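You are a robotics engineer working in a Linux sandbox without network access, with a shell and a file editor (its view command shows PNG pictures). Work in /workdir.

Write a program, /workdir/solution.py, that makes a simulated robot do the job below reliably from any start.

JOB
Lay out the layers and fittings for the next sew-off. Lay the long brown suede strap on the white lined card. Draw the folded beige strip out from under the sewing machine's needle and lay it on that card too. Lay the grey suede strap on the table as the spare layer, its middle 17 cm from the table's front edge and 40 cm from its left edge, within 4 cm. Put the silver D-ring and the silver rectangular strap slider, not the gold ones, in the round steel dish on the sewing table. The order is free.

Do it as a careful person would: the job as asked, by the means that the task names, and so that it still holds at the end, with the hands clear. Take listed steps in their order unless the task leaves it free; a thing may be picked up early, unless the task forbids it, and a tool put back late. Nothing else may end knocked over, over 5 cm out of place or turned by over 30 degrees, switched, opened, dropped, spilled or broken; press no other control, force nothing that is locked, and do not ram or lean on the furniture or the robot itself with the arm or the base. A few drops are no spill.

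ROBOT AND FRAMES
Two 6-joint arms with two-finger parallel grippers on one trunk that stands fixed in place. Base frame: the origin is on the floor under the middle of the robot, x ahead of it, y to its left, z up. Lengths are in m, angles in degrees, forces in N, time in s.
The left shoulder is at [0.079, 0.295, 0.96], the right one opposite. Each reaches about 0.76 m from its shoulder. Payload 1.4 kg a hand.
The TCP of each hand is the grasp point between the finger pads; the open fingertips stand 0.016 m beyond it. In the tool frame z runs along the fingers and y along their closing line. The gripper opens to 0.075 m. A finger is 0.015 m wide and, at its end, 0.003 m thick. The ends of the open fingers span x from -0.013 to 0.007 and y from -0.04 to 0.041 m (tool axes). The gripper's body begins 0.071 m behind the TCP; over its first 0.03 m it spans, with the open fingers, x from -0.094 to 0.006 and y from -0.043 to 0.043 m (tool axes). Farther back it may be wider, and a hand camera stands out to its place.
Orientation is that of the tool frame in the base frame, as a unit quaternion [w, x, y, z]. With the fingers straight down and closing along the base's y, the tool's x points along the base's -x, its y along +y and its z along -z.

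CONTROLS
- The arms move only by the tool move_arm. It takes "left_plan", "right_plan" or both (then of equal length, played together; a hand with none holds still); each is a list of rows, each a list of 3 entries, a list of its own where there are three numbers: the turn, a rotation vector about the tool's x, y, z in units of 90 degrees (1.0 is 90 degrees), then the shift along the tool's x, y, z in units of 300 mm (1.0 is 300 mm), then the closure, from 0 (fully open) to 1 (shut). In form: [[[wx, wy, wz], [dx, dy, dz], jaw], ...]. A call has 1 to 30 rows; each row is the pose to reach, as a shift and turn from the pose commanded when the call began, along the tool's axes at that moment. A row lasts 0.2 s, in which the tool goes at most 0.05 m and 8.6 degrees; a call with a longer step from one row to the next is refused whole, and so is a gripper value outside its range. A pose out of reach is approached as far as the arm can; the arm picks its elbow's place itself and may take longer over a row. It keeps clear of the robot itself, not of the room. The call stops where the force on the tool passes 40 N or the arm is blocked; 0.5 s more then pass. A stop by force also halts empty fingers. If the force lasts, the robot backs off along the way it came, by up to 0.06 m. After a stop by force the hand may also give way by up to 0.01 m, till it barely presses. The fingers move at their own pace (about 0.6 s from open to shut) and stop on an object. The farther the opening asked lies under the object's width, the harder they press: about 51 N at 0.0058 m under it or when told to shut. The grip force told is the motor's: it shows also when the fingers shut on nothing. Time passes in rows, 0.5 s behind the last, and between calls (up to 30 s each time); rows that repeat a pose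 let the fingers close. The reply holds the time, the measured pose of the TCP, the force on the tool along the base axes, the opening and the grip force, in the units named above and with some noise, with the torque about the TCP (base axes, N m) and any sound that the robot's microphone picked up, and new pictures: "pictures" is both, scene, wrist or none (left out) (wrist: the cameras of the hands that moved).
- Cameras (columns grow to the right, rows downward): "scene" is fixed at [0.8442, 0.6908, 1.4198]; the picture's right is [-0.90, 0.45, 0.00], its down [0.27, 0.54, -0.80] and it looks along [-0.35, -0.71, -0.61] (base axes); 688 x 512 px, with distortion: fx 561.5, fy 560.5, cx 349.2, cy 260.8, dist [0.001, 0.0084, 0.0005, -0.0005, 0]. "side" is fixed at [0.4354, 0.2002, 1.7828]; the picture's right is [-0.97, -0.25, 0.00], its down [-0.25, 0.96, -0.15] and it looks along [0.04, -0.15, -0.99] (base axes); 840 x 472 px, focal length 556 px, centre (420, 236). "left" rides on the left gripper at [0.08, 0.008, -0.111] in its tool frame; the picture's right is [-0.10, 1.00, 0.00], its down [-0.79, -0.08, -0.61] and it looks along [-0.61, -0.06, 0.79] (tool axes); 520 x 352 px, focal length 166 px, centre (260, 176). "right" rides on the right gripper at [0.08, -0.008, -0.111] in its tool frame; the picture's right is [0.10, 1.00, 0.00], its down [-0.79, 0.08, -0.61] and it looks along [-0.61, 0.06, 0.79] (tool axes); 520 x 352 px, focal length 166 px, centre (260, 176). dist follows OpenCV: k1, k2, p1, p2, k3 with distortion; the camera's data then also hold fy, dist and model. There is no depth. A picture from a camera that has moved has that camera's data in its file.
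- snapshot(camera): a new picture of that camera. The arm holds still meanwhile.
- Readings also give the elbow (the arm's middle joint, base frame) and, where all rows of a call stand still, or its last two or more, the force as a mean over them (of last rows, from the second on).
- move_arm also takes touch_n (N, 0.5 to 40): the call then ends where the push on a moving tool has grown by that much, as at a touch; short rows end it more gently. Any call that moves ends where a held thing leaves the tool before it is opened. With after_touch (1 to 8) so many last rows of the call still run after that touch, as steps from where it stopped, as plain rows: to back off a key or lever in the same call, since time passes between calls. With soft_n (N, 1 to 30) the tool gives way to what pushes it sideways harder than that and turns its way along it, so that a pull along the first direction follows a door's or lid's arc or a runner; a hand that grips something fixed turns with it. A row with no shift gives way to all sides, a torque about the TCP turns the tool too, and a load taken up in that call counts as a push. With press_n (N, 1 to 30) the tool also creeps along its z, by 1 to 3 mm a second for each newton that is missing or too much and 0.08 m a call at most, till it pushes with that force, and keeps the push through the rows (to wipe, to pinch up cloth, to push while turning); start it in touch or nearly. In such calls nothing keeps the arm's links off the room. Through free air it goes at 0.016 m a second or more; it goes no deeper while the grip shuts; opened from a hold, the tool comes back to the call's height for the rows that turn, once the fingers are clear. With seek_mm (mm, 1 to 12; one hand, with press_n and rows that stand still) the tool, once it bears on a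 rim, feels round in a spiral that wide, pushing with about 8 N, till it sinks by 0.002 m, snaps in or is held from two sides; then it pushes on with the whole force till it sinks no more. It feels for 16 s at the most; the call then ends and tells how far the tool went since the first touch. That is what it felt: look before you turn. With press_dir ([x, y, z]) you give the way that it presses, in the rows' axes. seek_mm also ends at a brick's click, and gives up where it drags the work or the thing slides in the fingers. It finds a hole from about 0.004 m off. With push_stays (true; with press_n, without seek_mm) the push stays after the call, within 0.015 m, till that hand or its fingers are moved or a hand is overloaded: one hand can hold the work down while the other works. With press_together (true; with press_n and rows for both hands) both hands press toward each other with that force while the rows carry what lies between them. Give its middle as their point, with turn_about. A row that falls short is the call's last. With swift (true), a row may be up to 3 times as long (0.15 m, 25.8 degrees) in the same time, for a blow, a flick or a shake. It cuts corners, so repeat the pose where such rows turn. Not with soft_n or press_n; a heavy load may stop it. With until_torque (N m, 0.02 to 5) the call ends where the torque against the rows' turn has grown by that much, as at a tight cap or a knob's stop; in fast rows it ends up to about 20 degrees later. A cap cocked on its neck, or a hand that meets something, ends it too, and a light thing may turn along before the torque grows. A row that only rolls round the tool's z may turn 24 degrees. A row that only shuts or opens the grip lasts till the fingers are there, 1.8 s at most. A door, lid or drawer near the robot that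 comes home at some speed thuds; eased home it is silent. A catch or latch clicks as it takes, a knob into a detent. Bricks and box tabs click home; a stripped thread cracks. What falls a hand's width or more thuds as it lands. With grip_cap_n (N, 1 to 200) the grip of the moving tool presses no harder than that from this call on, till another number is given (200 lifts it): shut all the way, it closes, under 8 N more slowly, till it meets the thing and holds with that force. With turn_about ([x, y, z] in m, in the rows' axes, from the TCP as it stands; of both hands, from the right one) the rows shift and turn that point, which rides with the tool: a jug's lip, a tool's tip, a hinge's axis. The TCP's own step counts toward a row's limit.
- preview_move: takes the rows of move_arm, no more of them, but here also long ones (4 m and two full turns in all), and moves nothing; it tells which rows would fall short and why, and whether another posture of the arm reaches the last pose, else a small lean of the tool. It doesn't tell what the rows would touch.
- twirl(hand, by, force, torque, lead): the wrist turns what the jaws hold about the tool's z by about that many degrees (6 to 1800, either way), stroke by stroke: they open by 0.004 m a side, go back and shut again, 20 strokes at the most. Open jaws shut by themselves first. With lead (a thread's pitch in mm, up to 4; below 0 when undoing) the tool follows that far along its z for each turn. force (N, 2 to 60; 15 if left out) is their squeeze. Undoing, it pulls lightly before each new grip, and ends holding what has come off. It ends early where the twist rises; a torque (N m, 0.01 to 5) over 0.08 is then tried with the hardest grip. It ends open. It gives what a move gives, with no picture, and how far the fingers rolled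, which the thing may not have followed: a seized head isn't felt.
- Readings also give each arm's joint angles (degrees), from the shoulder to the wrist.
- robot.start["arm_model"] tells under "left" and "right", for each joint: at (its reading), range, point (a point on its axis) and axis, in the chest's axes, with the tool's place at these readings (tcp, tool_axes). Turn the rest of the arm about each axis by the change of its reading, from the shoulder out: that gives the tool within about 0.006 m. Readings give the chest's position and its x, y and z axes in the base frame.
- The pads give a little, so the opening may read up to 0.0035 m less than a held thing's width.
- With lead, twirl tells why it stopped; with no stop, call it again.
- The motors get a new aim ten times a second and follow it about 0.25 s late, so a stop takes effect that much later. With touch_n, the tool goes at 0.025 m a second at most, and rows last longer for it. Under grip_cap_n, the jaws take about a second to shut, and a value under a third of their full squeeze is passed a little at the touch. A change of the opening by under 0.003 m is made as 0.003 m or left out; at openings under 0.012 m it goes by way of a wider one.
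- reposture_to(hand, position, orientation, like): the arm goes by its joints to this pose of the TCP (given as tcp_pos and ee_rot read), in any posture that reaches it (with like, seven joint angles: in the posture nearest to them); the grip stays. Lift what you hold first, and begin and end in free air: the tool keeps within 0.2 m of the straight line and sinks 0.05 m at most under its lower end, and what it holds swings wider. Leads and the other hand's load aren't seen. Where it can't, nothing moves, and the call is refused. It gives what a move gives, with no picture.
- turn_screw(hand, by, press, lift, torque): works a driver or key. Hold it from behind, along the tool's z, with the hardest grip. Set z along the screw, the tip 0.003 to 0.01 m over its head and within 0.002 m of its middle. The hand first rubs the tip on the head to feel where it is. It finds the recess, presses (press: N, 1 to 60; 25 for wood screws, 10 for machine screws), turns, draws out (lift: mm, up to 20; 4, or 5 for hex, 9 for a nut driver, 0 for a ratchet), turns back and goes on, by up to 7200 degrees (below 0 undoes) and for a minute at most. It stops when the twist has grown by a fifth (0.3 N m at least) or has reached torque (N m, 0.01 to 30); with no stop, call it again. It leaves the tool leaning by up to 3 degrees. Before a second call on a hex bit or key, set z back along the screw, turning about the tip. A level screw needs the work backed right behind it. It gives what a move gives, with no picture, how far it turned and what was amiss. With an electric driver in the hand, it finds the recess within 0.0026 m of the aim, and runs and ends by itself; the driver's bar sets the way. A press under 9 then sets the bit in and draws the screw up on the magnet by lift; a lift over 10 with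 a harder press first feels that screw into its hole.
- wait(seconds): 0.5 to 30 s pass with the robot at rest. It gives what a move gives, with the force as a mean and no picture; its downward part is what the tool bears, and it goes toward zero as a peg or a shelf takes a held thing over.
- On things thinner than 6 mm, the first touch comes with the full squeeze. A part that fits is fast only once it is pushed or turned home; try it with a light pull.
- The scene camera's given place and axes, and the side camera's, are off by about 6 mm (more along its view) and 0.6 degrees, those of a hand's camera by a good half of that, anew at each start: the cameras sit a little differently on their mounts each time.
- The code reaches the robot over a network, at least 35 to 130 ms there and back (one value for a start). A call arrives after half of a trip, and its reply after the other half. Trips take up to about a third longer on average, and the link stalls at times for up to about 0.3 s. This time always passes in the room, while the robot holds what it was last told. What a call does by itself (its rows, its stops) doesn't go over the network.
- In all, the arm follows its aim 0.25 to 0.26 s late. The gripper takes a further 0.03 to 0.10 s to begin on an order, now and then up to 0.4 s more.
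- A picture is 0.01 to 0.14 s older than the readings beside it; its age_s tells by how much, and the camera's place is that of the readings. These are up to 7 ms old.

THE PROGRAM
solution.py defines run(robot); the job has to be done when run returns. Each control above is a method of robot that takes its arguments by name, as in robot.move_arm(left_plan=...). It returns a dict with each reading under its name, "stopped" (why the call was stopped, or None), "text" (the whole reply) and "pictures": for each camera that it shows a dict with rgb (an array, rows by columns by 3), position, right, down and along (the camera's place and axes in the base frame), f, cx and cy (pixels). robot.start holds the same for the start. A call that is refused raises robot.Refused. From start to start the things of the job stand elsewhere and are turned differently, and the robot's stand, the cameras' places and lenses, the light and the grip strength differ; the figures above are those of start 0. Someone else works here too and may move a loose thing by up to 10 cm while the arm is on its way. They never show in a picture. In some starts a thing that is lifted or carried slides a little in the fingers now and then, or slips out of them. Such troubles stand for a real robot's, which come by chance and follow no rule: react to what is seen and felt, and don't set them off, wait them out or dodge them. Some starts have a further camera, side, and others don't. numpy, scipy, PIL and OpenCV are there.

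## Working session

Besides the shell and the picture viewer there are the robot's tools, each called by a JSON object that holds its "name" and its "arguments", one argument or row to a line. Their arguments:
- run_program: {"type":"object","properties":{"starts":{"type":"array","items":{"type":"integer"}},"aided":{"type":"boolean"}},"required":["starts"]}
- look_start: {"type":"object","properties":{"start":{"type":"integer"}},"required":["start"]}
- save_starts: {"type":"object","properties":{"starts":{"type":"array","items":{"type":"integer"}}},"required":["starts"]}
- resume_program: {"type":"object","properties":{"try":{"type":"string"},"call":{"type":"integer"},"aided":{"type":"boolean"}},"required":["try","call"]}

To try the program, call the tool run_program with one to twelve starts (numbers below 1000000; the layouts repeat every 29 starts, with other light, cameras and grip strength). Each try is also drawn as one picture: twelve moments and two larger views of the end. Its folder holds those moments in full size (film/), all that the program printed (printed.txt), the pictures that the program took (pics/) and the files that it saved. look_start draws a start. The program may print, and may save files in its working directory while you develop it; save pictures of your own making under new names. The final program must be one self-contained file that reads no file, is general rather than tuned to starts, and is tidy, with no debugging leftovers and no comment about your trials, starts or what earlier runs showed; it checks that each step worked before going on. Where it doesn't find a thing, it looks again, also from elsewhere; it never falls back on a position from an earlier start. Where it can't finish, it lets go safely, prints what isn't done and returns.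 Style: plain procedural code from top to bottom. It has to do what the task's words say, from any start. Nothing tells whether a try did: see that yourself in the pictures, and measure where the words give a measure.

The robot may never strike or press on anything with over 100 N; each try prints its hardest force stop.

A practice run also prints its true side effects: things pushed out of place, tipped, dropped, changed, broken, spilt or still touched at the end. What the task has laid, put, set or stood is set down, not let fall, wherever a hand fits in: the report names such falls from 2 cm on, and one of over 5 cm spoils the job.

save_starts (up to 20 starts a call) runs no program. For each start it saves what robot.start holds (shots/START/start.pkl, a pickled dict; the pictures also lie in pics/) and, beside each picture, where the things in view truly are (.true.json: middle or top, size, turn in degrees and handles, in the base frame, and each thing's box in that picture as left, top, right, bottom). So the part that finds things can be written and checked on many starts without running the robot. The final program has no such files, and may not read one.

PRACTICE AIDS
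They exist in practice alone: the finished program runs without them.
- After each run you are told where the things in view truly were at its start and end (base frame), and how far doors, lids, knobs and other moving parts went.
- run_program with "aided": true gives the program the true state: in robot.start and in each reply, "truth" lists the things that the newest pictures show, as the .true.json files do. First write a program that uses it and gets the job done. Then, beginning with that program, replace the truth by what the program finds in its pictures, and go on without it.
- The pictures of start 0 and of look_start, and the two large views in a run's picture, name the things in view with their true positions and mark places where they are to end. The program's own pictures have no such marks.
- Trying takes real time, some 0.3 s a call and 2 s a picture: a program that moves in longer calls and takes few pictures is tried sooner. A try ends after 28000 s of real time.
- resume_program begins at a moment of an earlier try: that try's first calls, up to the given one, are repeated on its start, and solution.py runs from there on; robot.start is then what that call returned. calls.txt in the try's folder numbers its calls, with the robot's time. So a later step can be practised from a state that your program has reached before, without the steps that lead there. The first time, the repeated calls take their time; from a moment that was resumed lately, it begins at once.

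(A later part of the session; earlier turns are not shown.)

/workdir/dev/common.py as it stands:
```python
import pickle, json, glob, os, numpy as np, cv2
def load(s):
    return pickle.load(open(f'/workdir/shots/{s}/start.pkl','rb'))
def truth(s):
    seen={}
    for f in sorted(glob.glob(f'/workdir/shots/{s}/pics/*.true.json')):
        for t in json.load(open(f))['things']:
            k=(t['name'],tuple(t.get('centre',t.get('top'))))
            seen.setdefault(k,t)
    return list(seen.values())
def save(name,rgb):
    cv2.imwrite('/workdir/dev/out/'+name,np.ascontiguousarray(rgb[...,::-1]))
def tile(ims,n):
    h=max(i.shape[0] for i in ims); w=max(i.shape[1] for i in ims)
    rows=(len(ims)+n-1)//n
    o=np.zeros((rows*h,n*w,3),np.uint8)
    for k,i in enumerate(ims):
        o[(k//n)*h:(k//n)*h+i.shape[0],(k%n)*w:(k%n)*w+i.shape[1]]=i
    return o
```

View /workdir/dev/out/side_a.png

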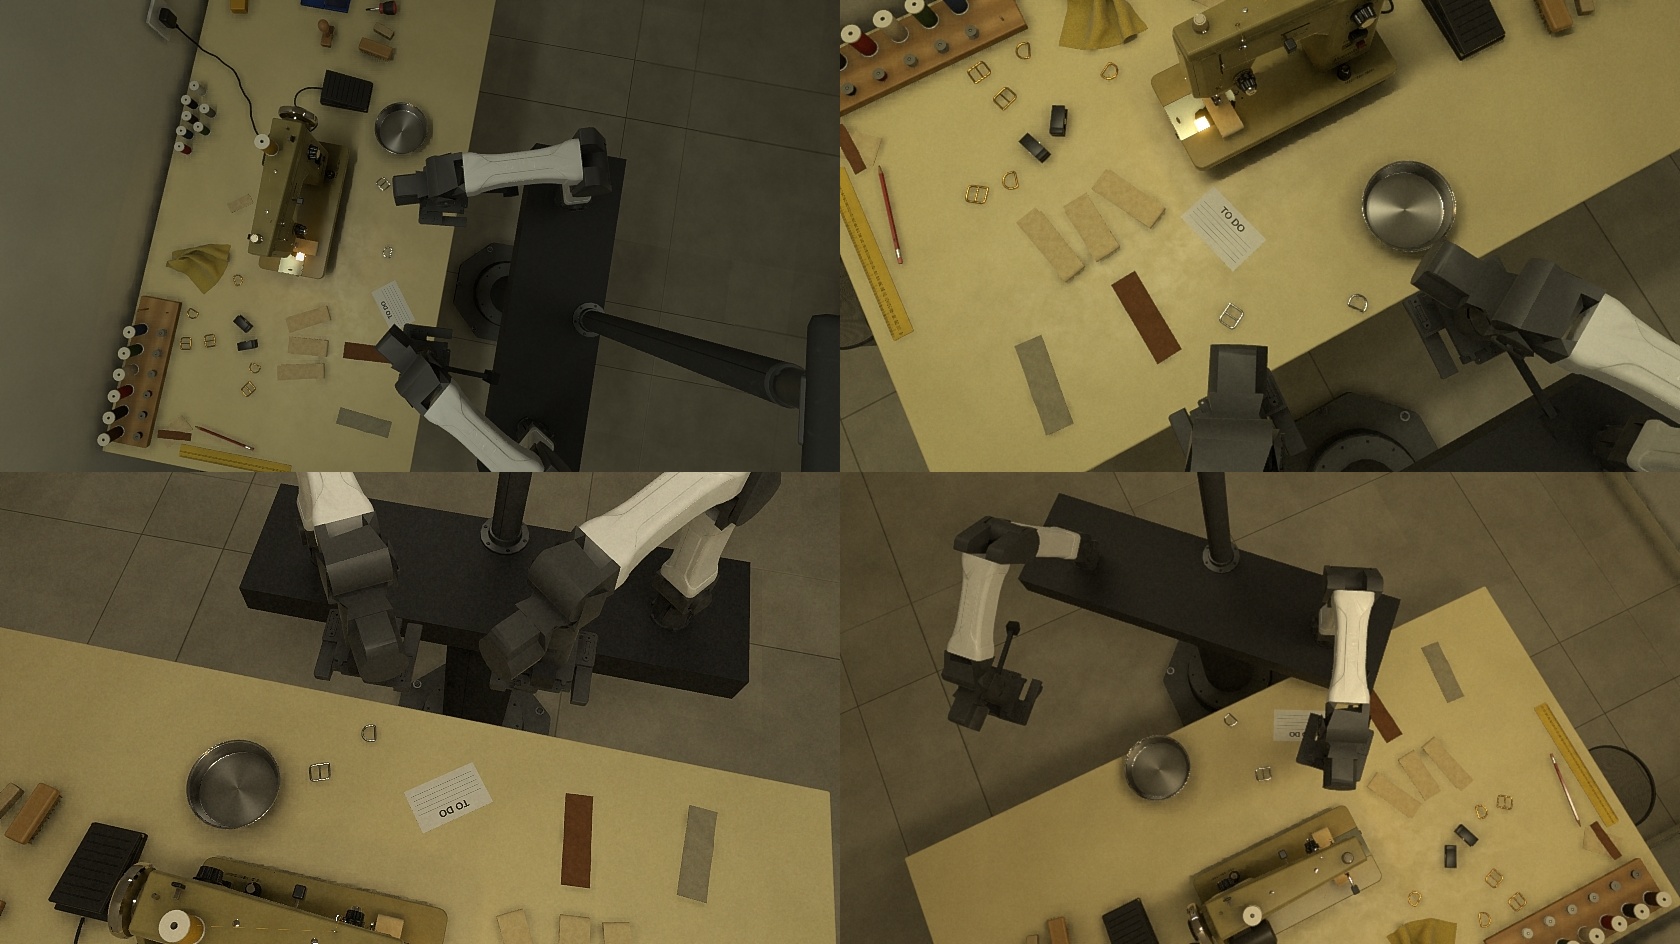

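View /workdir/dev/out/scene_a.png

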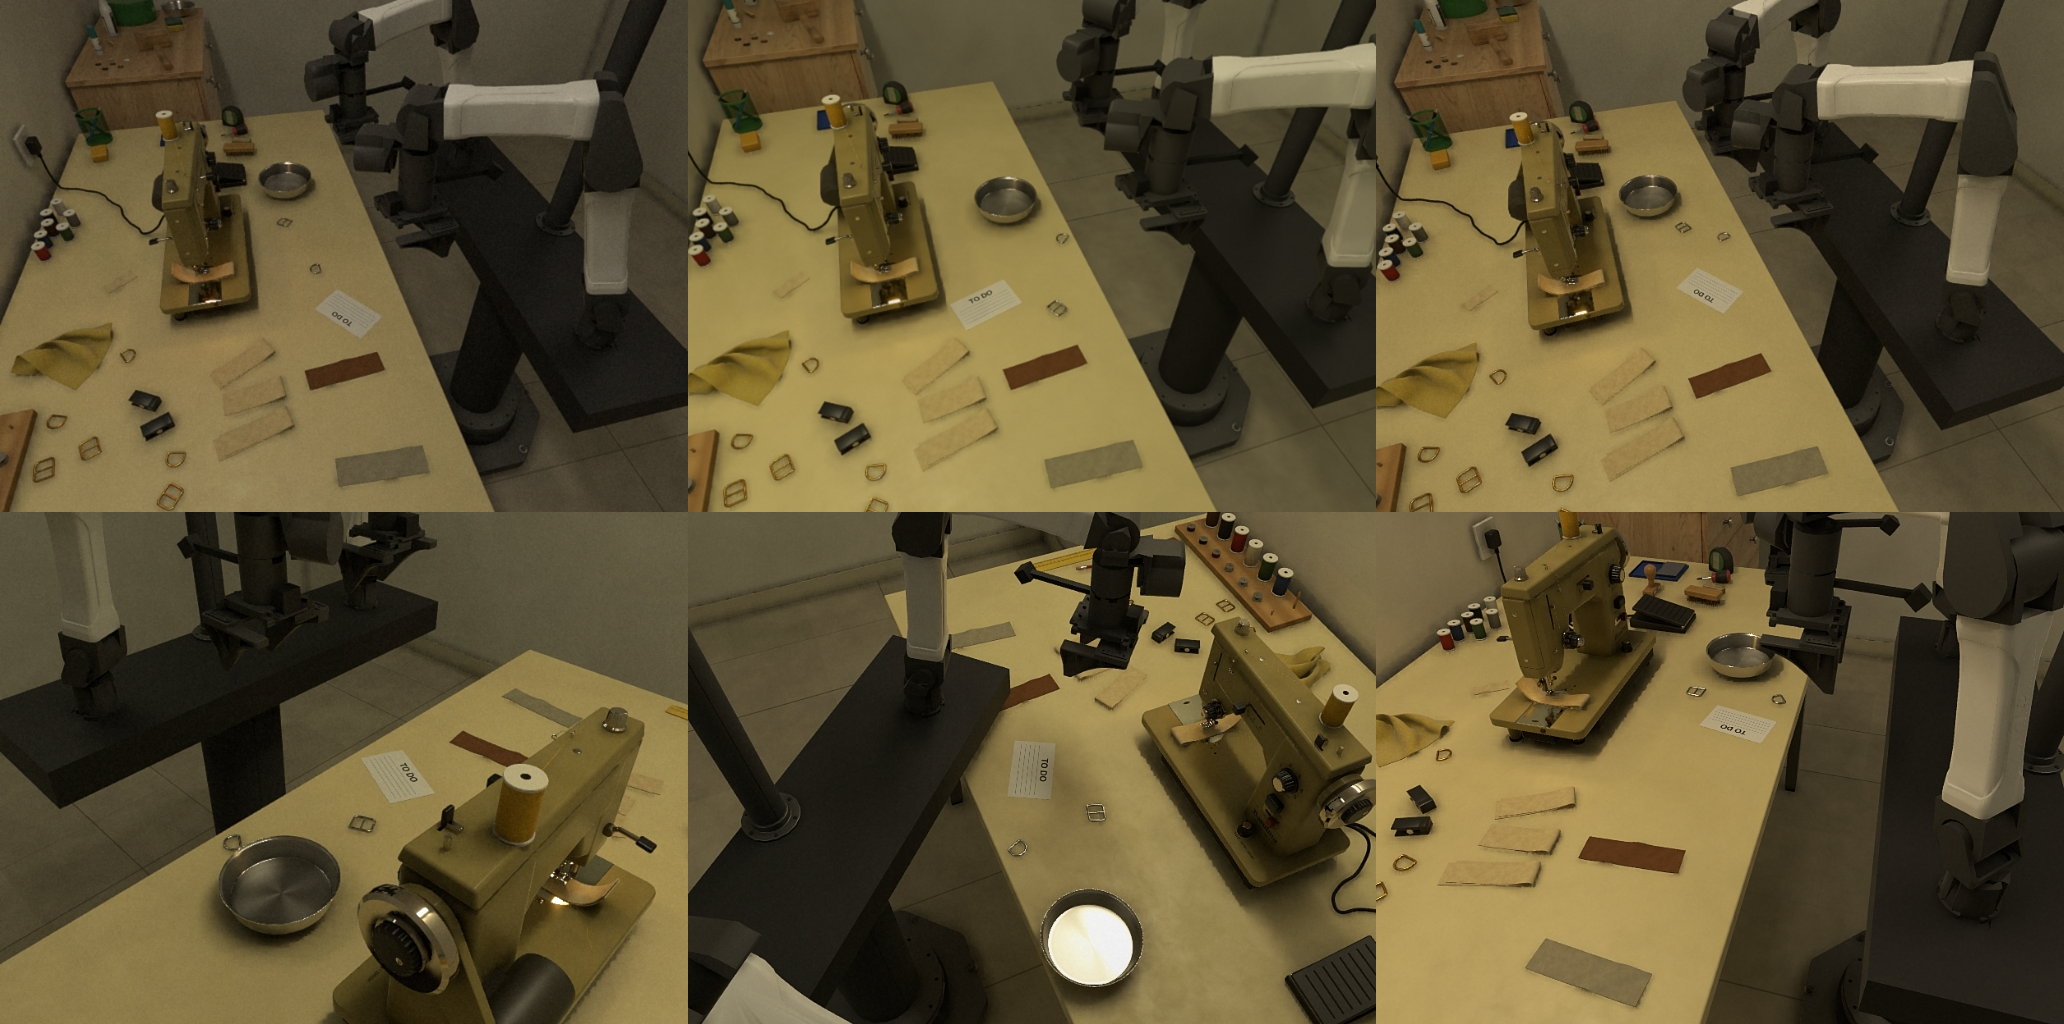

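```bash
cd /workdir/dev; python3 -c "
from common import *
ims=[]
for s in range(40):
    d=load(s)
    for t in json.load(open(f'/workdir/shots/{s}/pics/000_scene.true.json'))['things']:
        if t['name']=='folded suede strip':
            b=t['box']; cx=(b[0]+b[2])//2; cy=(b[1]+b[3])//2
            if b[2]-b[0]<80: continue
            im=cv2.copyMakeBorder(d['pictures']['scene']['rgb'],100,100,100,100,0)[cy+100-70:cy+100+50,cx+100-80:cx+100+80]
            im=cv2.resize(im,None,fx=3,fy=3,interpolation=cv2.INTER_CUBIC)
            im=np.clip(im*1.4,0,255).astype(np.uint8)
            cv2.putText(im,str(s),(5,20),0,0.7,(255,255,255),2)
            ims.append(im)
print(len(ims))
save('strip.png',tile(ims[:12],4))
save('wrist.png',tile([cv2.resize(load(s)['pictures'][c]['rgb'],None,fx=1.6,fy=1.6) for s in (0,7) for c in ('left','right')],2))
"
```

```text
7
```

View /workdir/dev/out/strip.png

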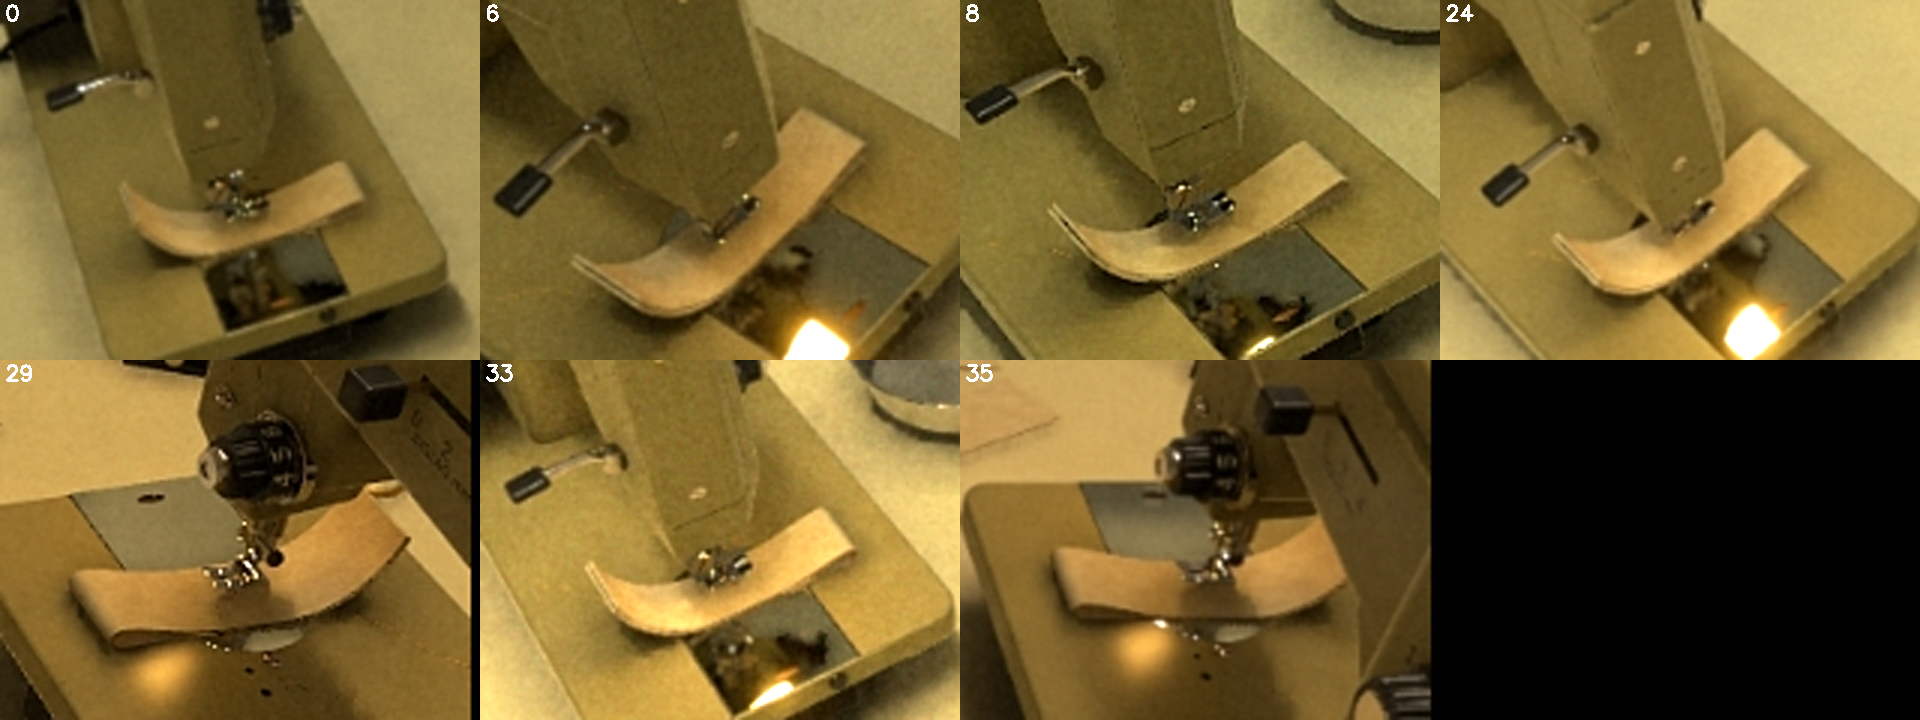

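View /workdir/dev/out/wrist.png

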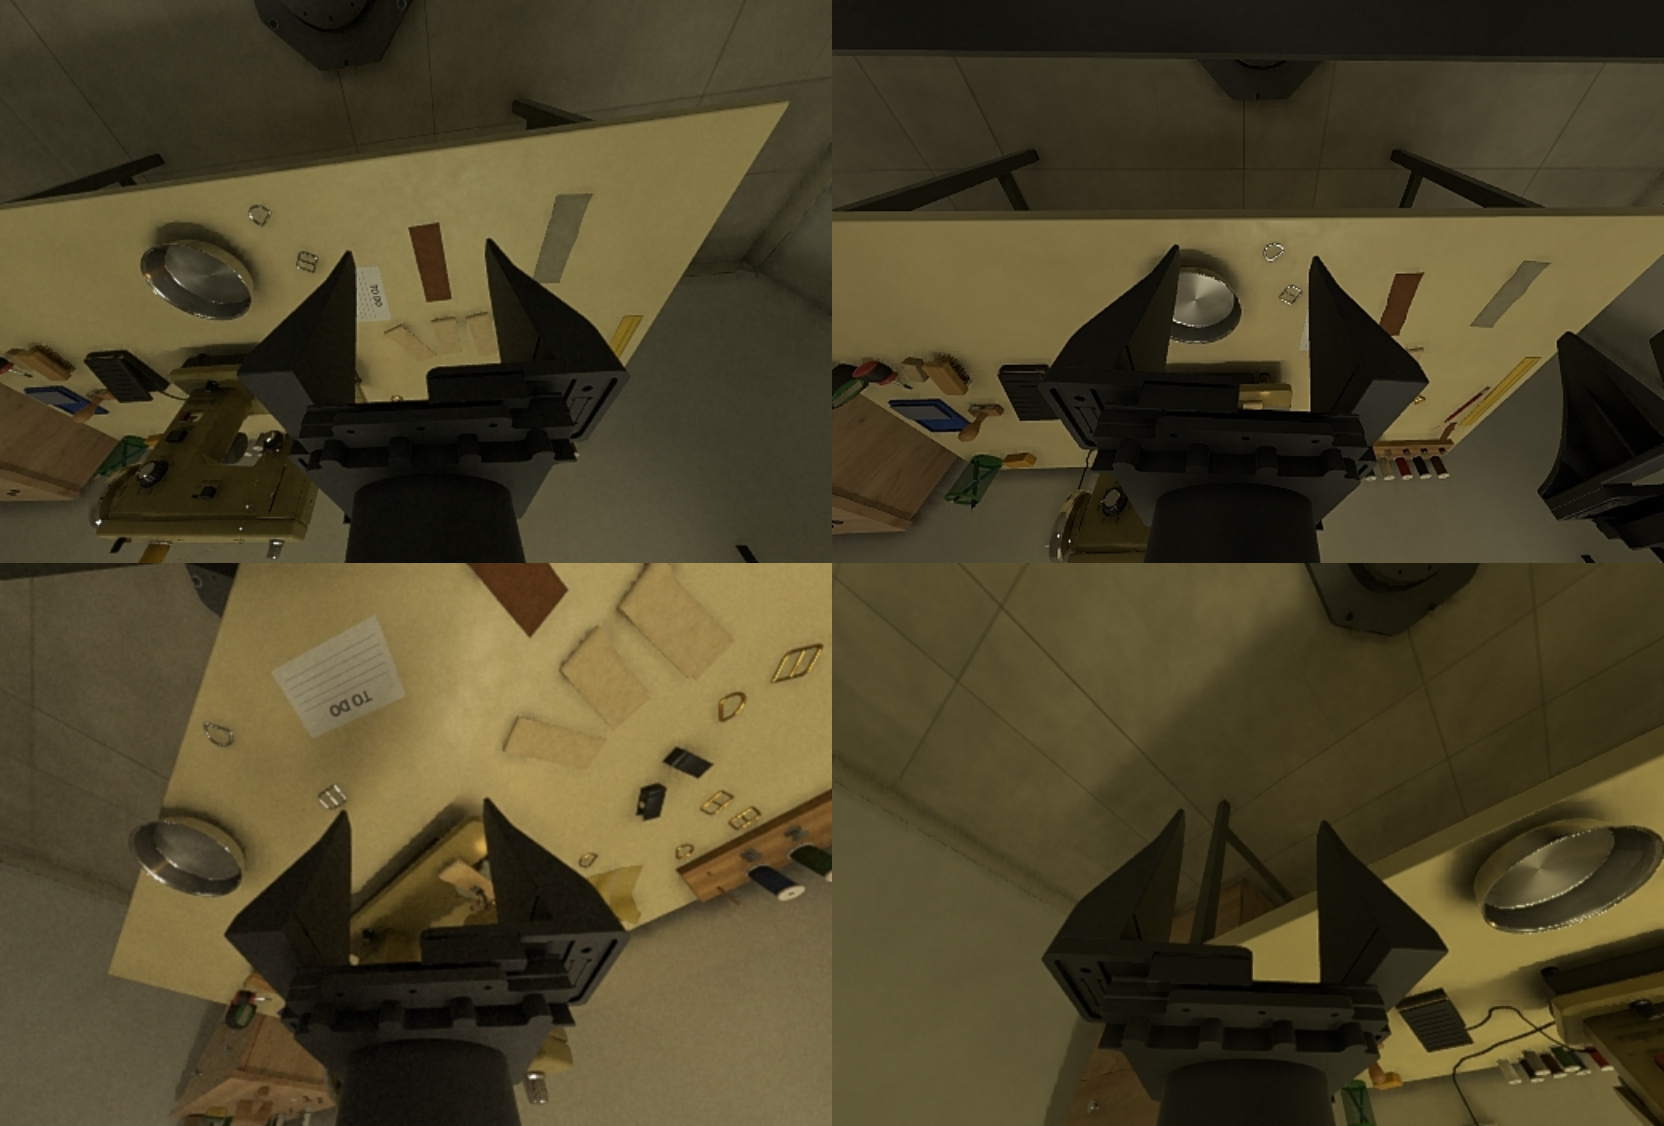

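```bash
cd /workdir/dev; python3 -c "
from common import *
seen={}
for s in range(40):
    T=truth(s)
    tb=[t for t in T if t['name']=='sewing table front'][0]
    if tb['top'][:2]!=[0.46,-0.15]: continue
    for t in T:
        if t['name'] not in seen:
            seen[t['name']]=t
for k,t in seen.items():
    if 'suede' not in k: print({a:b for a,b in t.items() if a!='box'})
names=set()
for s in range(40):
    for t in truth(s): names.add(t['name'])
print(names)
for t in truth(7):
    if 'presser' in t['name'] or 'needle' in t['name']: print(t)
"
cat > geo.py <<'E'
import numpy as np, cv2
def project(c,P):
    P=np.asarray(P,float)-c['position']
    x=P@c['right']; y=P@c['down']; z=P@c['along']
    z=np.where(z>1e-3,z,np.nan)
    x=x/z;y=y/z
    if 'dist' in c and c['dist'] is not None:
        k1,k2,p1,p2,k3=c['dist']; r=x*x+y*y; g=1+k1*r+k2*r*r+k3*r**3
        x,y=x*g+2*p1*x*y+p2*(r+2*x*x), y*g+p1*(r+2*y*y)+2*p2*x*y
    return np.stack([c['f']*x+c['cx'],c.get('fy',c['f'])*y+c['cy']],-1)
def ortho(c,x0,x1,y0,y1,res=0.001,z=0.76,T=None):
    xs=np.arange(x1,x0,-res); ys=np.arange(y1,y0,-res)
    X,Y=np.meshgrid(xs,ys,indexing='ij')
    P=np.stack([X,Y,np.full_like(X,z)],-1)
    if T is not None: P=T(P)
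    uv=np.nan_to_num(project(c,P),nan=-1e4).astype(np.float32)
    return cv2.remap(c['rgb'],uv[...,0]-0.5,uv[...,1]-0.5,cv2.INTER_LINEAR)
def tabletf(s):
    from common import truth
    tb=[t for t in truth(s) if t['name']=='sewing table front'][0]
    a=np.radians(tb['yaw']+90); R=np.array([[np.cos(a),-np.sin(a),0],[np.sin(a),np.cos(a),0],[0,0,1]])
    o=np.array([*tb['top'][:2],0])
    return lambda P:(np.asarray(P)-[0.12,0,0])@R.T+o
E
python3 -c "
from common import *
from geo import *
ims=[]
for s,c in ((1,'side'),(7,'side'),(19,'side'),(1,'scene'),(0,'left'),(7,'left')):
    o=ortho(load(s)['pictures'][c],-0.1,0.85,-0.9,0.9,0.002,T=tabletf(s)).copy()
    f=lambda x,y:(int((0.9-y)/0.002),int((0.85-x)/0.002))
    cv2.line(o,f(-0.01,0.76),f(-0.01,-0.76),(255,0,0),1);cv2.line(o,f(-0.01,0.76),f(0.75,0.76),(255,0,0),1)
    cv2.circle(o,f(0.16,0.36),3,(0,255,0),-1)
    ims.append(o)
save('o.png',tile(ims,2))
"
```

```text
{'name': 'job card', 'centre': [0.551, 0.086, 0.76], 'size': [0.127, 0.076, 0.001], 'yaw': -1.0, 'tilt': 0, 'foot_top_z': [0.76, 0.761]}
{'name': 'sewing table front', 'top': [0.46, -0.15, 0.76], 'size': [1.44, 0.24], 'yaw': -90.0}
{'name': 'D-ring', 'centre': [0.381, -0.021, 0.762], 'size': [0.031, 0.025, 0.004], 'yaw': 131.0, 'tilt': 0, 'foot_top_z': [0.76, 0.764]}
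{'name': 'fittings dish', 'centre': [0.466, -0.144, 0.781], 'size': [0.15, 0.146, 0.042], 'yaw': 1.0, 'tilt': 0, 'foot_top_z': [0.76, 0.802]}
{'name': 'strap slider', 'centre': [0.467, 0.015, 0.762], 'size': [0.036, 0.031, 0.004], 'yaw': 148.0, 'tilt': 0, 'foot_top_z': [0.76, 0.764]}
{'name': 'zigzag slider', 'centre': [0.701, -0.15, 1.001], 'handles': [[0.699, -0.15, 1.001]], 'moves': 'slides', 'axis': [-0.06, -1.0, 0.0], 'now': 0.0, 'shut_open': [0.0, 0.036]}
{'name': 'stitch length dial', 'centre': [0.702, -0.272, 0.972], 'handles': [[0.699, -0.272, 0.972]], 'moves': 'turns', 'axis': [1.0, 0.0, 0.0], 'pivot': [0.712, -0.272, 0.972], 'now': 200.0, 'shut_open': [0.0, 250.0]}
{'name': 'reverse button', 'centre': [0.705, -0.272, 0.917], 'moves': 'slides', 'axis': [1.0, 0.0, 0.0], 'now': -0.0, 'shut_open': [0.0, 0.007]}
{'name': 'power switch', 'centre': [0.705, -0.282, 0.882], 'handles': [[0.704, -0.282, 0.882]], 'moves': 'slides', 'axis': [0.0, -1.0, 0.0], 'now': 0.02, 'shut_open': [0.0, 0.02]}
{'name': 'drop feed knob', 'centre': [0.693, -0.255, 0.832], 'handles': [[0.693, -0.255, 0.835]], 'moves': 'turns', 'axis': [0.0, 0.0, 1.0], 'pivot': [0.693, -0.255, 0.822], 'now': 0.0, 'shut_open': [0.0, 90.0]}
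{'name': 'thread tension dial', 'centre': [0.71, -0.088, 0.926], 'handles': [[0.706, -0.088, 0.926]], 'moves': 'turns', 'axis': [1.0, 0.0, 0.0], 'pivot': [0.722, -0.088, 0.926], 'now': -0.0, 'shut_open': [0.0, 240.0]}
{'name': 'bobbin winder latch', 'centre': [0.729, -0.274, 1.051], 'handles': [[0.727, -0.274, 1.055]], 'moves': 'slides', 'axis': [0.0, -1.0, 0.0], 'now': 0.0, 'shut_open': [0.0, 0.008]}
{'name': 'sewing machine', 'centre': [0.755, -0.154, 0.925], 'size': [0.376, 0.192, 0.331], 'yaw': -90.0, 'tilt': 0, 'foot_top_z': [0.76, 1.091]}
{'name': 'thread take-up lever', 'centre': [0.733, -0.057, 0.997], 'moves': 'turns', 'axis': [0.0, -1.0, 0.0], 'pivot': [0.755, -0.057, 0.991], 'now': 0.0, 'shut_open': [-25.0, 60.0]}
{'doubled suede offcut', 'power switch', 'strap slider', 'D-ring', 'needle bar', 'fittings dish', 'drop feed knob', 'presser foot lever', 'suede strap', 'thread tension dial', 'job card', 'zigzag slider', 'folded suede strip', 'sewing machine', 'reverse button', 'foot pressure knob', 'presser foot', 'stitch length dial', 'sewing table front', 'bobbin winder latch', 'slide plate', 'thread take-up lever'}
{'name': 'needle bar', 'centre': [0.531, 0.458, 0.884], 'moves': 'slides', 'axis': [0.0, 0.0, 1.0], 'now': -0.0, 'shut_open': [-0.024, 0.01], 'box': [293, 205, 303, 218]}
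{'name': 'presser foot', 'centre': [0.535, 0.467, 0.863], 'moves': 'slides', 'axis': [0.0, 0.0, 1.0], 'now': 0.0114, 'shut_open': [0.0, 0.012], 'box': [293, 201, 307, 216]}
{'name': 'presser foot lever', 'centre': [0.568, 0.499, 0.933], 'handles': [[0.581, 0.511, 0.934]], 'moves': 'turns', 'axis': [0.71, -0.71, 0.0], 'pivot': [0.554, 0.484, 0.93], 'now': 81.1, 'shut_open': [0.0, 85.0]}
```

View /workdir/dev/out/o.png

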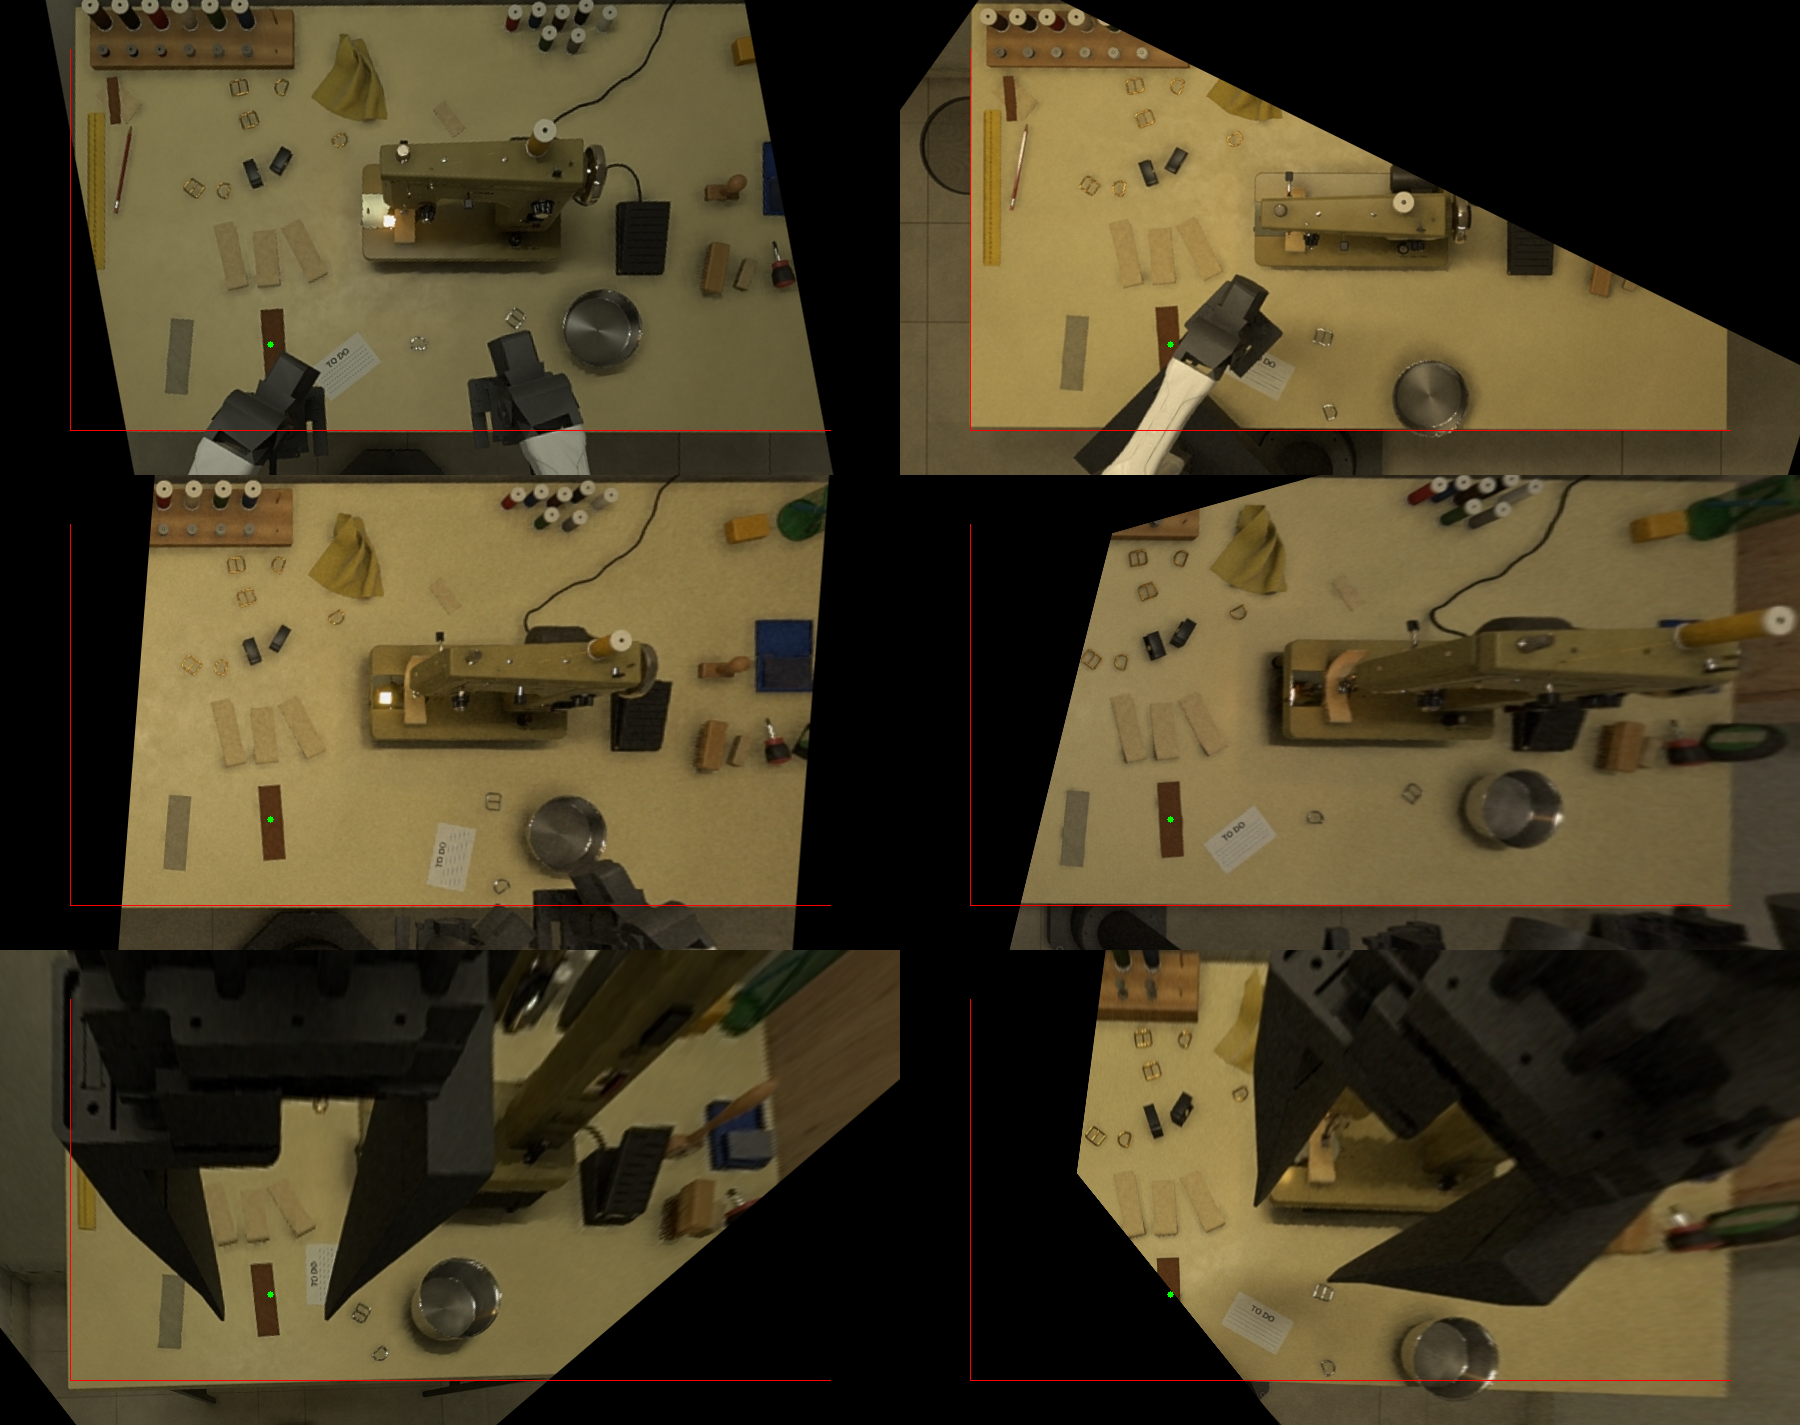

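```bash
cd /workdir/dev; cat > explib.py <<'E'
import numpy as np, cv2, pickle
from scipy.spatial.transform import Rotation as Rot
from scipy.optimize import least_squares
S={'log':[]}
def quatR(q): return Rot.from_quat([q[1],q[2],q[3],q[0]]).as_matrix()
def Rquat(R):
    q=Rot.from_matrix(R).as_quat(); return [float(q[3]),float(q[0]),float(q[1]),float(q[2])]
def rv(v): return Rot.from_rotvec(v).as_matrix()
def lg(R): return Rot.from_matrix(R).as_rotvec()
def toolR(yaw,tilt=0.0,tdir=None):
    """fingers down; yaw=0: closing along y, camera on the -x side. tilt: fingers lean toward the heading"""
    R=rv([0,0,np.radians(yaw)])@rv([0,-np.radians(tilt),0])@np.diag([-1.,1,-1])
    return R
def init(robot):
    S['robot']=robot; S['r']=robot.start; S['cmd']={}; S['jaw']={'left':0.,'right':0.}
    for h in ('left','right'): S['cmd'][h]=pose(h)
    S['log'].append(('start',{},robot.start))
def pose(h):
    r=S['r']; return np.array(r[h+'_tcp_pos']),quatR(r[h+'_ee_rot'])
def call(name,**k):
    r=getattr(S['robot'],name)(**k)
    S['log'].append((name,k,r,{h:S['cmd'][h] for h in S['cmd']}))
    if 'left_tcp_pos' in r: S['r']=r
    return r
def show(h,tag=''):
    r=S['r']; p,R=pose(h); pc,Rc=S['cmd'][h]
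    print(len(S['log'])-1,tag,'t',r['time_s'],'p',p,'dp',np.round((p-pc)*1000,1),'dR',np.round(np.degrees(lg(R@Rc.T)),1),'F',r[h+'_force'],'gap',r[h+'_finger_gap'],r[h+'_finger_force'],'q',r[h+'_joint angles'],r['stopped'] or '')
def move(h,p=None,R=None,jaw=None,step=0.03,ang=7,hold=1,tag='',**k):
    pc,Rc=S['cmd'][h]
    p=pc if p is None else np.array(p,float); R=Rc if R is None else R
    if jaw is not None: S['jaw'][h]=jaw
    d=Rc.T@(p-pc); w=lg(Rc.T@R)
    n=max(1,int(np.ceil(max(np.linalg.norm(d)/step,np.degrees(np.linalg.norm(w))/ang))))
    n=min(n,30-hold)
    rows=[[list(map(float,w*min(1,(i+1)/n)/(np.pi/2))),list(map(float,d*min(1,(i+1)/n)/0.3)),float(S['jaw'][h])] for i in range(n+hold)]
    S['cmd'][h]=(p,R)
    r=call('move_arm',**{h+'_plan':rows},**k)
    show(h,tag)
    if r['stopped']: S['cmd'][h]=pose(h)
    return r
def dump():
    pickle.dump(S['log'],open('log.pkl','wb'))
def thing(name,k=0):
    return [t for t in S['robot'].start['truth'] if t['name']==name][k]
E
cat > e1.py <<'E'
def run(robot):
    init(robot)
    try:
        print(type(robot.start['truth']), str(robot.start['truth'])[:300])
        h='left'
        move(h,[0.45,0.21,0.95],toolR(0,10),tag='up',pictures='wrist')
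        print(S['r']['text'])
        move(h,[0.49,0.21,0.86],toolR(4,10),tag='over',pictures='wrist')
        move(h,[0.49,0.21,0.80],toolR(4,10),tag='near',pictures='wrist')
        move(h,[0.49,0.21,0.75],toolR(4,10),tag='touch',pictures='both',touch_n=5,step=0.005)
        print(S['r']['text'])
        move(h,jaw=1.0,hold=5,tag='shut',pictures='both')
        print(S['r']['text'])
        p,R=S['cmd'][h]
        move(h,p+[0,0,0.1],tag='lift',pictures='both')
        call('snapshot',camera='side')
        print(S['log'][-1][2].keys())
        move(h,p+[0,0,0.01],tag='down',pictures='both')
        move(h,jaw=0.0,hold=5,tag='open',pictures='both')
        move(h,p+[0,0,0.1],tag='lift',pictures='both')
    finally:
        dump()
E
cat explib.py e1.py > ../solution.py
```

```text
(no output)
```

{"name": "run_program", "arguments": {
  "starts": [0],
  "aided": true
}}

```text
start 0: the program ran to its end; ended at 17 s after 10 calls; force stops 0; side effects: none; picture: runs/003_start0/film.png
truly, at the start (base frame, m): suede strap middle [0.5, 0.21, 0.761], its own corners [[0.424, 0.227, 0.763], [0.427, 0.182, 0.761], [0.576, 0.193, 0.761], [0.573, 0.238, 0.763]], 100% lying open; job card middle [0.551, 0.086, 0.76], turned -1.0 degrees; folded suede strip middle [0.752, -0.05, 0.83], its own corners [[0.807, -0.031, 0.859], [0.807, -0.069, 0.859], [0.805, -0.069, 0.861], [0.805, -0.032, 0.861]], 45% lying open; suede strap middle [0.481, 0.399, 0.761], its own corners [[0.408, 0.427, 0.763], [0.404, 0.382, 0.761], [0.553, 0.37, 0.761], [0.557, 0.415, 0.763]], 100% lying open; sewing table front top [0.46, -0.15, 0.76], turned -90.0 degrees; D-ring middle [0.381, -0.021, 0.762], turned 131.0 degrees; fittings dish middle [0.466, -0.144,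 0.781], turned 1.0 degrees; strap slider middle [0.467, 0.015, 0.762], turned 148.0 degrees; doubled suede offcut middle [0.673, 0.225, 0.762], its own corners [[0.729, 0.252, 0.761], [0.733, 0.208, 0.761], [0.724, 0.209, 0.762], [0.719, 0.253, 0.762]], 55% lying open; doubled suede offcut middle [0.678, 0.295, 0.762], its own corners [[0.74, 0.332, 0.761], [0.75, 0.293, 0.761], [0.739, 0.287, 0.762], [0.731, 0.326, 0.762]], 56% lying open; doubled suede offcut middle [0.689, 0.149, 0.762], its own corners [[0.735, 0.198, 0.761], [0.754, 0.161, 0.761], [0.749, 0.155, 0.762], [0.73, 0.193, 0.762]], 55% lying open; zigzag slider middle [0.701, -0.15, 1.001], slid to 0.0 (shut 0.0, open 0.036)
truly, at the end (base frame, m): suede strap middle [0.498, 0.211, 0.764], its own corners [[0.422, 0.23, 0.77], [0.424, 0.186, 0.762], [0.573, 0.193, 0.763], [0.57, 0.238, 0.764]], 100% lying open; job card middle [0.551, 0.086, 0.76], turned -1.0 degrees; folded suede strip middle [0.752, -0.05, 0.83], its own corners [[0.807, -0.031, 0.859], [0.807, -0.069, 0.859], [0.805, -0.069, 0.861], [0.805, -0.032, 0.861]], 45% lying open; suede strap middle [0.481, 0.399, 0.761], its own corners [[0.408, 0.427, 0.763], [0.404, 0.382, 0.761], [0.553, 0.37, 0.761], [0.557, 0.415, 0.763]], 100% lying open; sewing table front top [0.46, -0.15, 0.76], turned -90.0 degrees; D-ring middle [0.381, -0.021, 0.762], turned 131.0 degrees; fittings dish middle [0.466, -0.144, 0.781], turned 1.0 degrees; strap slider middle [0.467, 0.015, 0.762], turned 148.0 degrees; doubled suede offcut middle [0.673, 0.225, 0.762], its own corners [[0.729, 0.252, 0.761], [0.733, 0.208, 0.761], [0.724, 0.209, 0.762], [0.719, 0.253, 0.762]], 55% lying open; doubled suede offcut middle [0.678, 0.295, 0.762], its own corners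 [[0.74, 0.332, 0.761], [0.75, 0.293, 0.761], [0.739, 0.287, 0.762], [0.731, 0.326, 0.762]], 56% lying open; doubled suede offcut middle [0.689, 0.149, 0.762], its own corners [[0.735, 0.198, 0.761], [0.754, 0.161, 0.761], [0.749, 0.155, 0.762], [0.73, 0.193, 0.762]], 55% lying open; slide plate middle [0.749, -0.005, 0.821], slid to 0.0 (shut 0.0, open 0.05); D-ring middle [0.811, 0.312, 0.762], turned -13.0 degrees; leather clip jaw middle [0.837, 0.249, 0.775], turned to -0.0 degrees (shut 0.0, open 28.0); leather clip middle [0.84, 0.25, 0.767], turned 20.0 degrees; presser foot thumb screw middle [0.762, -0.038, 0.86], turned to 0.0 degrees (shut 0.0, open 90.0)
truly, parts that move: zigzag slider slides from 0 (shut) to 36 (open) mm: 0 at the start, 0 to 0 on the way, 0 at the end; slide plate slides from 0 (shut) to 50 (open) mm: 0 at the start, 0 to 0 on the way, 0 at the end; thread tension dial turns from 0 (shut) to 240 (open) degrees: -0 at the start, -0 to -0 on the way, -0 at the end; needle bar slides from -24 (shut) to 10 (open) mm: -0 at the start, -0 to -0 on the way, -0 at the end; presser foot thumb screw turns from 0 (shut) to 90 (open) degrees: 0 at the start, 0 to 0 on the way, 0 at the end; presser foot slides from 0 (shut) to 12 (open) mm: 11.4 at the start, 11.4 to 11.4 on the way, 11.4 at the end; leather clip jaw turns from 0 (shut) to 28 (open) degrees: -0 at the start, -0 to -0 on the way, -0 at the end
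ent: [0.0, -0.03, 0.01]
left_finger_gap: 0.075
left_finger_force: 0.1
left_joint angles: [11.4, 48.1, 0.0, 82.8, 38.7, 92.3, 15.0]
left_elbow: [0.2718, 0.257, 1.136]
right_tcp_pos: [0.2646, -0.069, 0.9933]
right_ee_rot: [0.002, -0.002, 1.0, -0.002]
right_force: [-0.3, -0.2, -0.3]
right_moment: [-0.01, 0.0, -0.01]
right_finger_gap: 0.075
right_finger_force: 0.0
right_joint angles: [43.1, 14.8, 0.0, 84.7, 80.4, 90.3, 42.8]
right_elbow: [0.124, -0.24, 1.2151]
left joints allow a turn about the tool's z of: [140.0, -100.0]
chest position: [0.0001, -0.0001, 0.9601]
chest axes: [[1.0, 0.0, 0.0], [0.0, 1.0, 0.0], [0.0, 0.0, 1.0]]
stopped in row 9 (left hand): the force on the tool changed by as much as was asked; the commanded pose now lies on the row's line, as far along as the tool got
5 shut t 10.0 p [0.4956 0.2062 0.7818] dp [ 2.6 -1.4  4.8] dR [-0.4 -0.7  0.1] F [-3.2, 0.6, 2.2] gap 0.0032 50.9 q [11.4, 47.5, 0.0, 82.6, 38.7, 92.1, 15.1] 
time_s: 10.0
left_tcp_pos: [0.4956, 0.2062, 0.7818]
left_ee_rot: [0.099, -0.034, 0.995, -0.005]
left_force: [-3.2, 0.6, 2.2]
left_mean force: [-1.72, 0.16, 1.8]
left_moment: [-0.03, -0.04, 0.03]
left_finger_gap: 0.0032
left_finger_force: 50.9
left_joint angles: [11.4, 47.5, 0.0, 82.6, 38.7, 92.1, 15.1]
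left_elbow: [0.2699, 0.2571, 1.1381]
right_tcp_pos: [0.2646, -0.069, 0.9933]
right_ee_rot: [0.002, -0.002, 1.0, -0.002]
right_force: [-0.4, -0.7, 0.1]
right_mean force: [-0.19, 0.09, -0.09]
right_moment: [0.03, 0.0, -0.03]
right_finger_gap: 0.075
right_finger_force: 0.0
right_joint angles: [43.1, 14.8, 0.0, 84.7, 80.4, 90.3, 42.8]
right_elbow: [0.124, -0.24, 1.2151]
left joints allow a turn about the tool's z of: [140.0, -100.0]
chest position: [0.0001, -0.0001, 0.9601]
chest axes: [[1.0, 0.0, 0.0001], [0.0, 1.0, 0.0], [-0.0001, 0.0, 1.0]]
6 lift t 11.6 p [0.4894 0.208  0.869 ] dp [-3.6  0.4 -8. ] dR [-0.   1.3 -0. ] F [-2.7, -0.3, -2.3] gap 0.0032 51.2 q [11.4, 41.4, 0.0, 72.6, 56.8, 92.0, 15.0] 
dict_keys(['stopped', 'text', 'taken', 'truth', 'pictures'])
8 down t 13.1 p [0.4929 0.207  0.7905] dp [-0.1 -0.6  3.5] dR [-0.5 -0.4  0.1] F [-1.3, -0.2, 1.2] gap 0.003 50.7 q [11.4, 46.4, 0.0, 82.6, 40.2, 92.1, 15.1] 
9 open t 15.7 p [0.4929 0.2066 0.7906] dp [-0.1 -1.   3.6] dR [-0.3 -0.4 -0. ] F [-0.4, -0.3, 0.6] gap 0.075 0.0 q [11.4, 46.4, 0.0, 82.6, 40.2, 92.0, 15.1] 
10 lift t 17.1 p [0.4899 0.2071 0.8674] dp [-3.1 -0.5 -9.6] dR [-0.   0.9 -0. ] F [-1.3, -0.3, -1.8] gap 0.075 0.0 q [11.5, 41.2, 0.0, 73.3, 55.9, 92.2, 15.1]
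```

```bash
cd /workdir; ls runs/003_start0 runs/003_start0/*/ | head -70; grep -E '^[0-9]+ ' runs/003_start0/printed.txt | head -5; cat runs/003_start0/calls.txt; cd dev; python3 -c "
from common import *
L=pickle.load(open('../runs/003_start0/log.pkl','rb'))
ims=[l[2]['pictures']['left']['rgb'] for l in L if 'left' in l[2]['pictures']]
save('w.png',tile(ims[1:],3))
"
```

```text
runs/003_start0:
calls.txt
film
film.png
log.pkl
pics
printed.txt
solution.py

runs/003_start0/film/:
00_0s.png
01_7s.png
02_7s.png
03_10s.png
04_12s.png
05_12s.png
06_13s.png
07_13s.png
08_16s.png
09_17s.png
10_17s.png
11_17s.png

runs/003_start0/pics/:
000_left.json
000_left.png
000_right.json
000_right.png
000_scene.json
000_scene.png
000_side.json
000_side.png
001_left.json
001_left.png
002_left.json
002_left.png
003_left.json
003_left.png
004_left.json
004_left.png
004_scene.json
004_scene.png
005_left.json
005_left.png
005_scene.json
005_scene.png
006_left.json
006_left.png
006_scene.json
006_scene.png
007_side.json
007_side.png
008_left.json
008_left.png
008_scene.json
008_scene.png
009_left.json
009_left.png
009_scene.json
009_scene.png
010_left.json
010_left.png
010_scene.json
010_scene.png
1 up t 1.8 p [0.4477 0.2089 0.9534] dp [-2.3 -1.1  3.4] dR [-0.2  0.4  0.1] F [-4.6, 1.3, -1.2] gap 0.075 0.0 q [12.6, 29.3, 0.0, 72.8, 68.5, 91.9, 12.6] 
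2 over t 3.4 p [0.4893 0.209  0.8641] dp [-0.7 -1.   4.1] dR [-0.3 -0.3 -0.7] F [-2.7, 0.9, 1.7] gap 0.075 0.1 q [11.4, 40.7, 0.0, 75.0, 54.3, 92.3, 14.4] 
3 near t 4.5 p [0.4916 0.2086 0.8057] dp [ 1.6 -1.4  5.7] dR [-0.4 -0.7 -0.2] F [-0.7, -0.7, 1.7] gap 0.075 0.1 q [11.3, 45.0, 0.0, 81.3, 43.3, 92.3, 14.9] 
4 touch t 6.8 p [0.493  0.2076 0.777 ] dp [ 3.  -2.4 27. ] dR [-0.4 -0.7 -0.2] F [-0.9, -0.4, -0.3] gap 0.075 0.1 q [11.4, 48.1, 0.0, 82.8, 38.7, 92.3, 15.0] stopped in row 9 (left hand): the force on the tool changed by as much as was asked; the commanded pose now lies on the row's line, as far along as the tool got
5 shut t 10.0 p [0.4956 0.2062 0.7818] dp [ 2.6 -1.4  4.8] dR [-0.4 -0.7  0.1] F [-3.2, 0.6, 2.2] gap 0.0032 50.9 q [11.4, 47.5, 0.0, 82.6, 38.7, 92.1, 15.1] 
1 1.8 s move_arm
2 3.4 s move_arm
3 4.5 s move_arm
4 6.8 s move_arm
5 10.0 s move_arm
6 11.6 s move_arm
7 11.7 s snapshot
8 13.1 s move_arm
9 15.7 s move_arm
10 17.1 s move_arm
```

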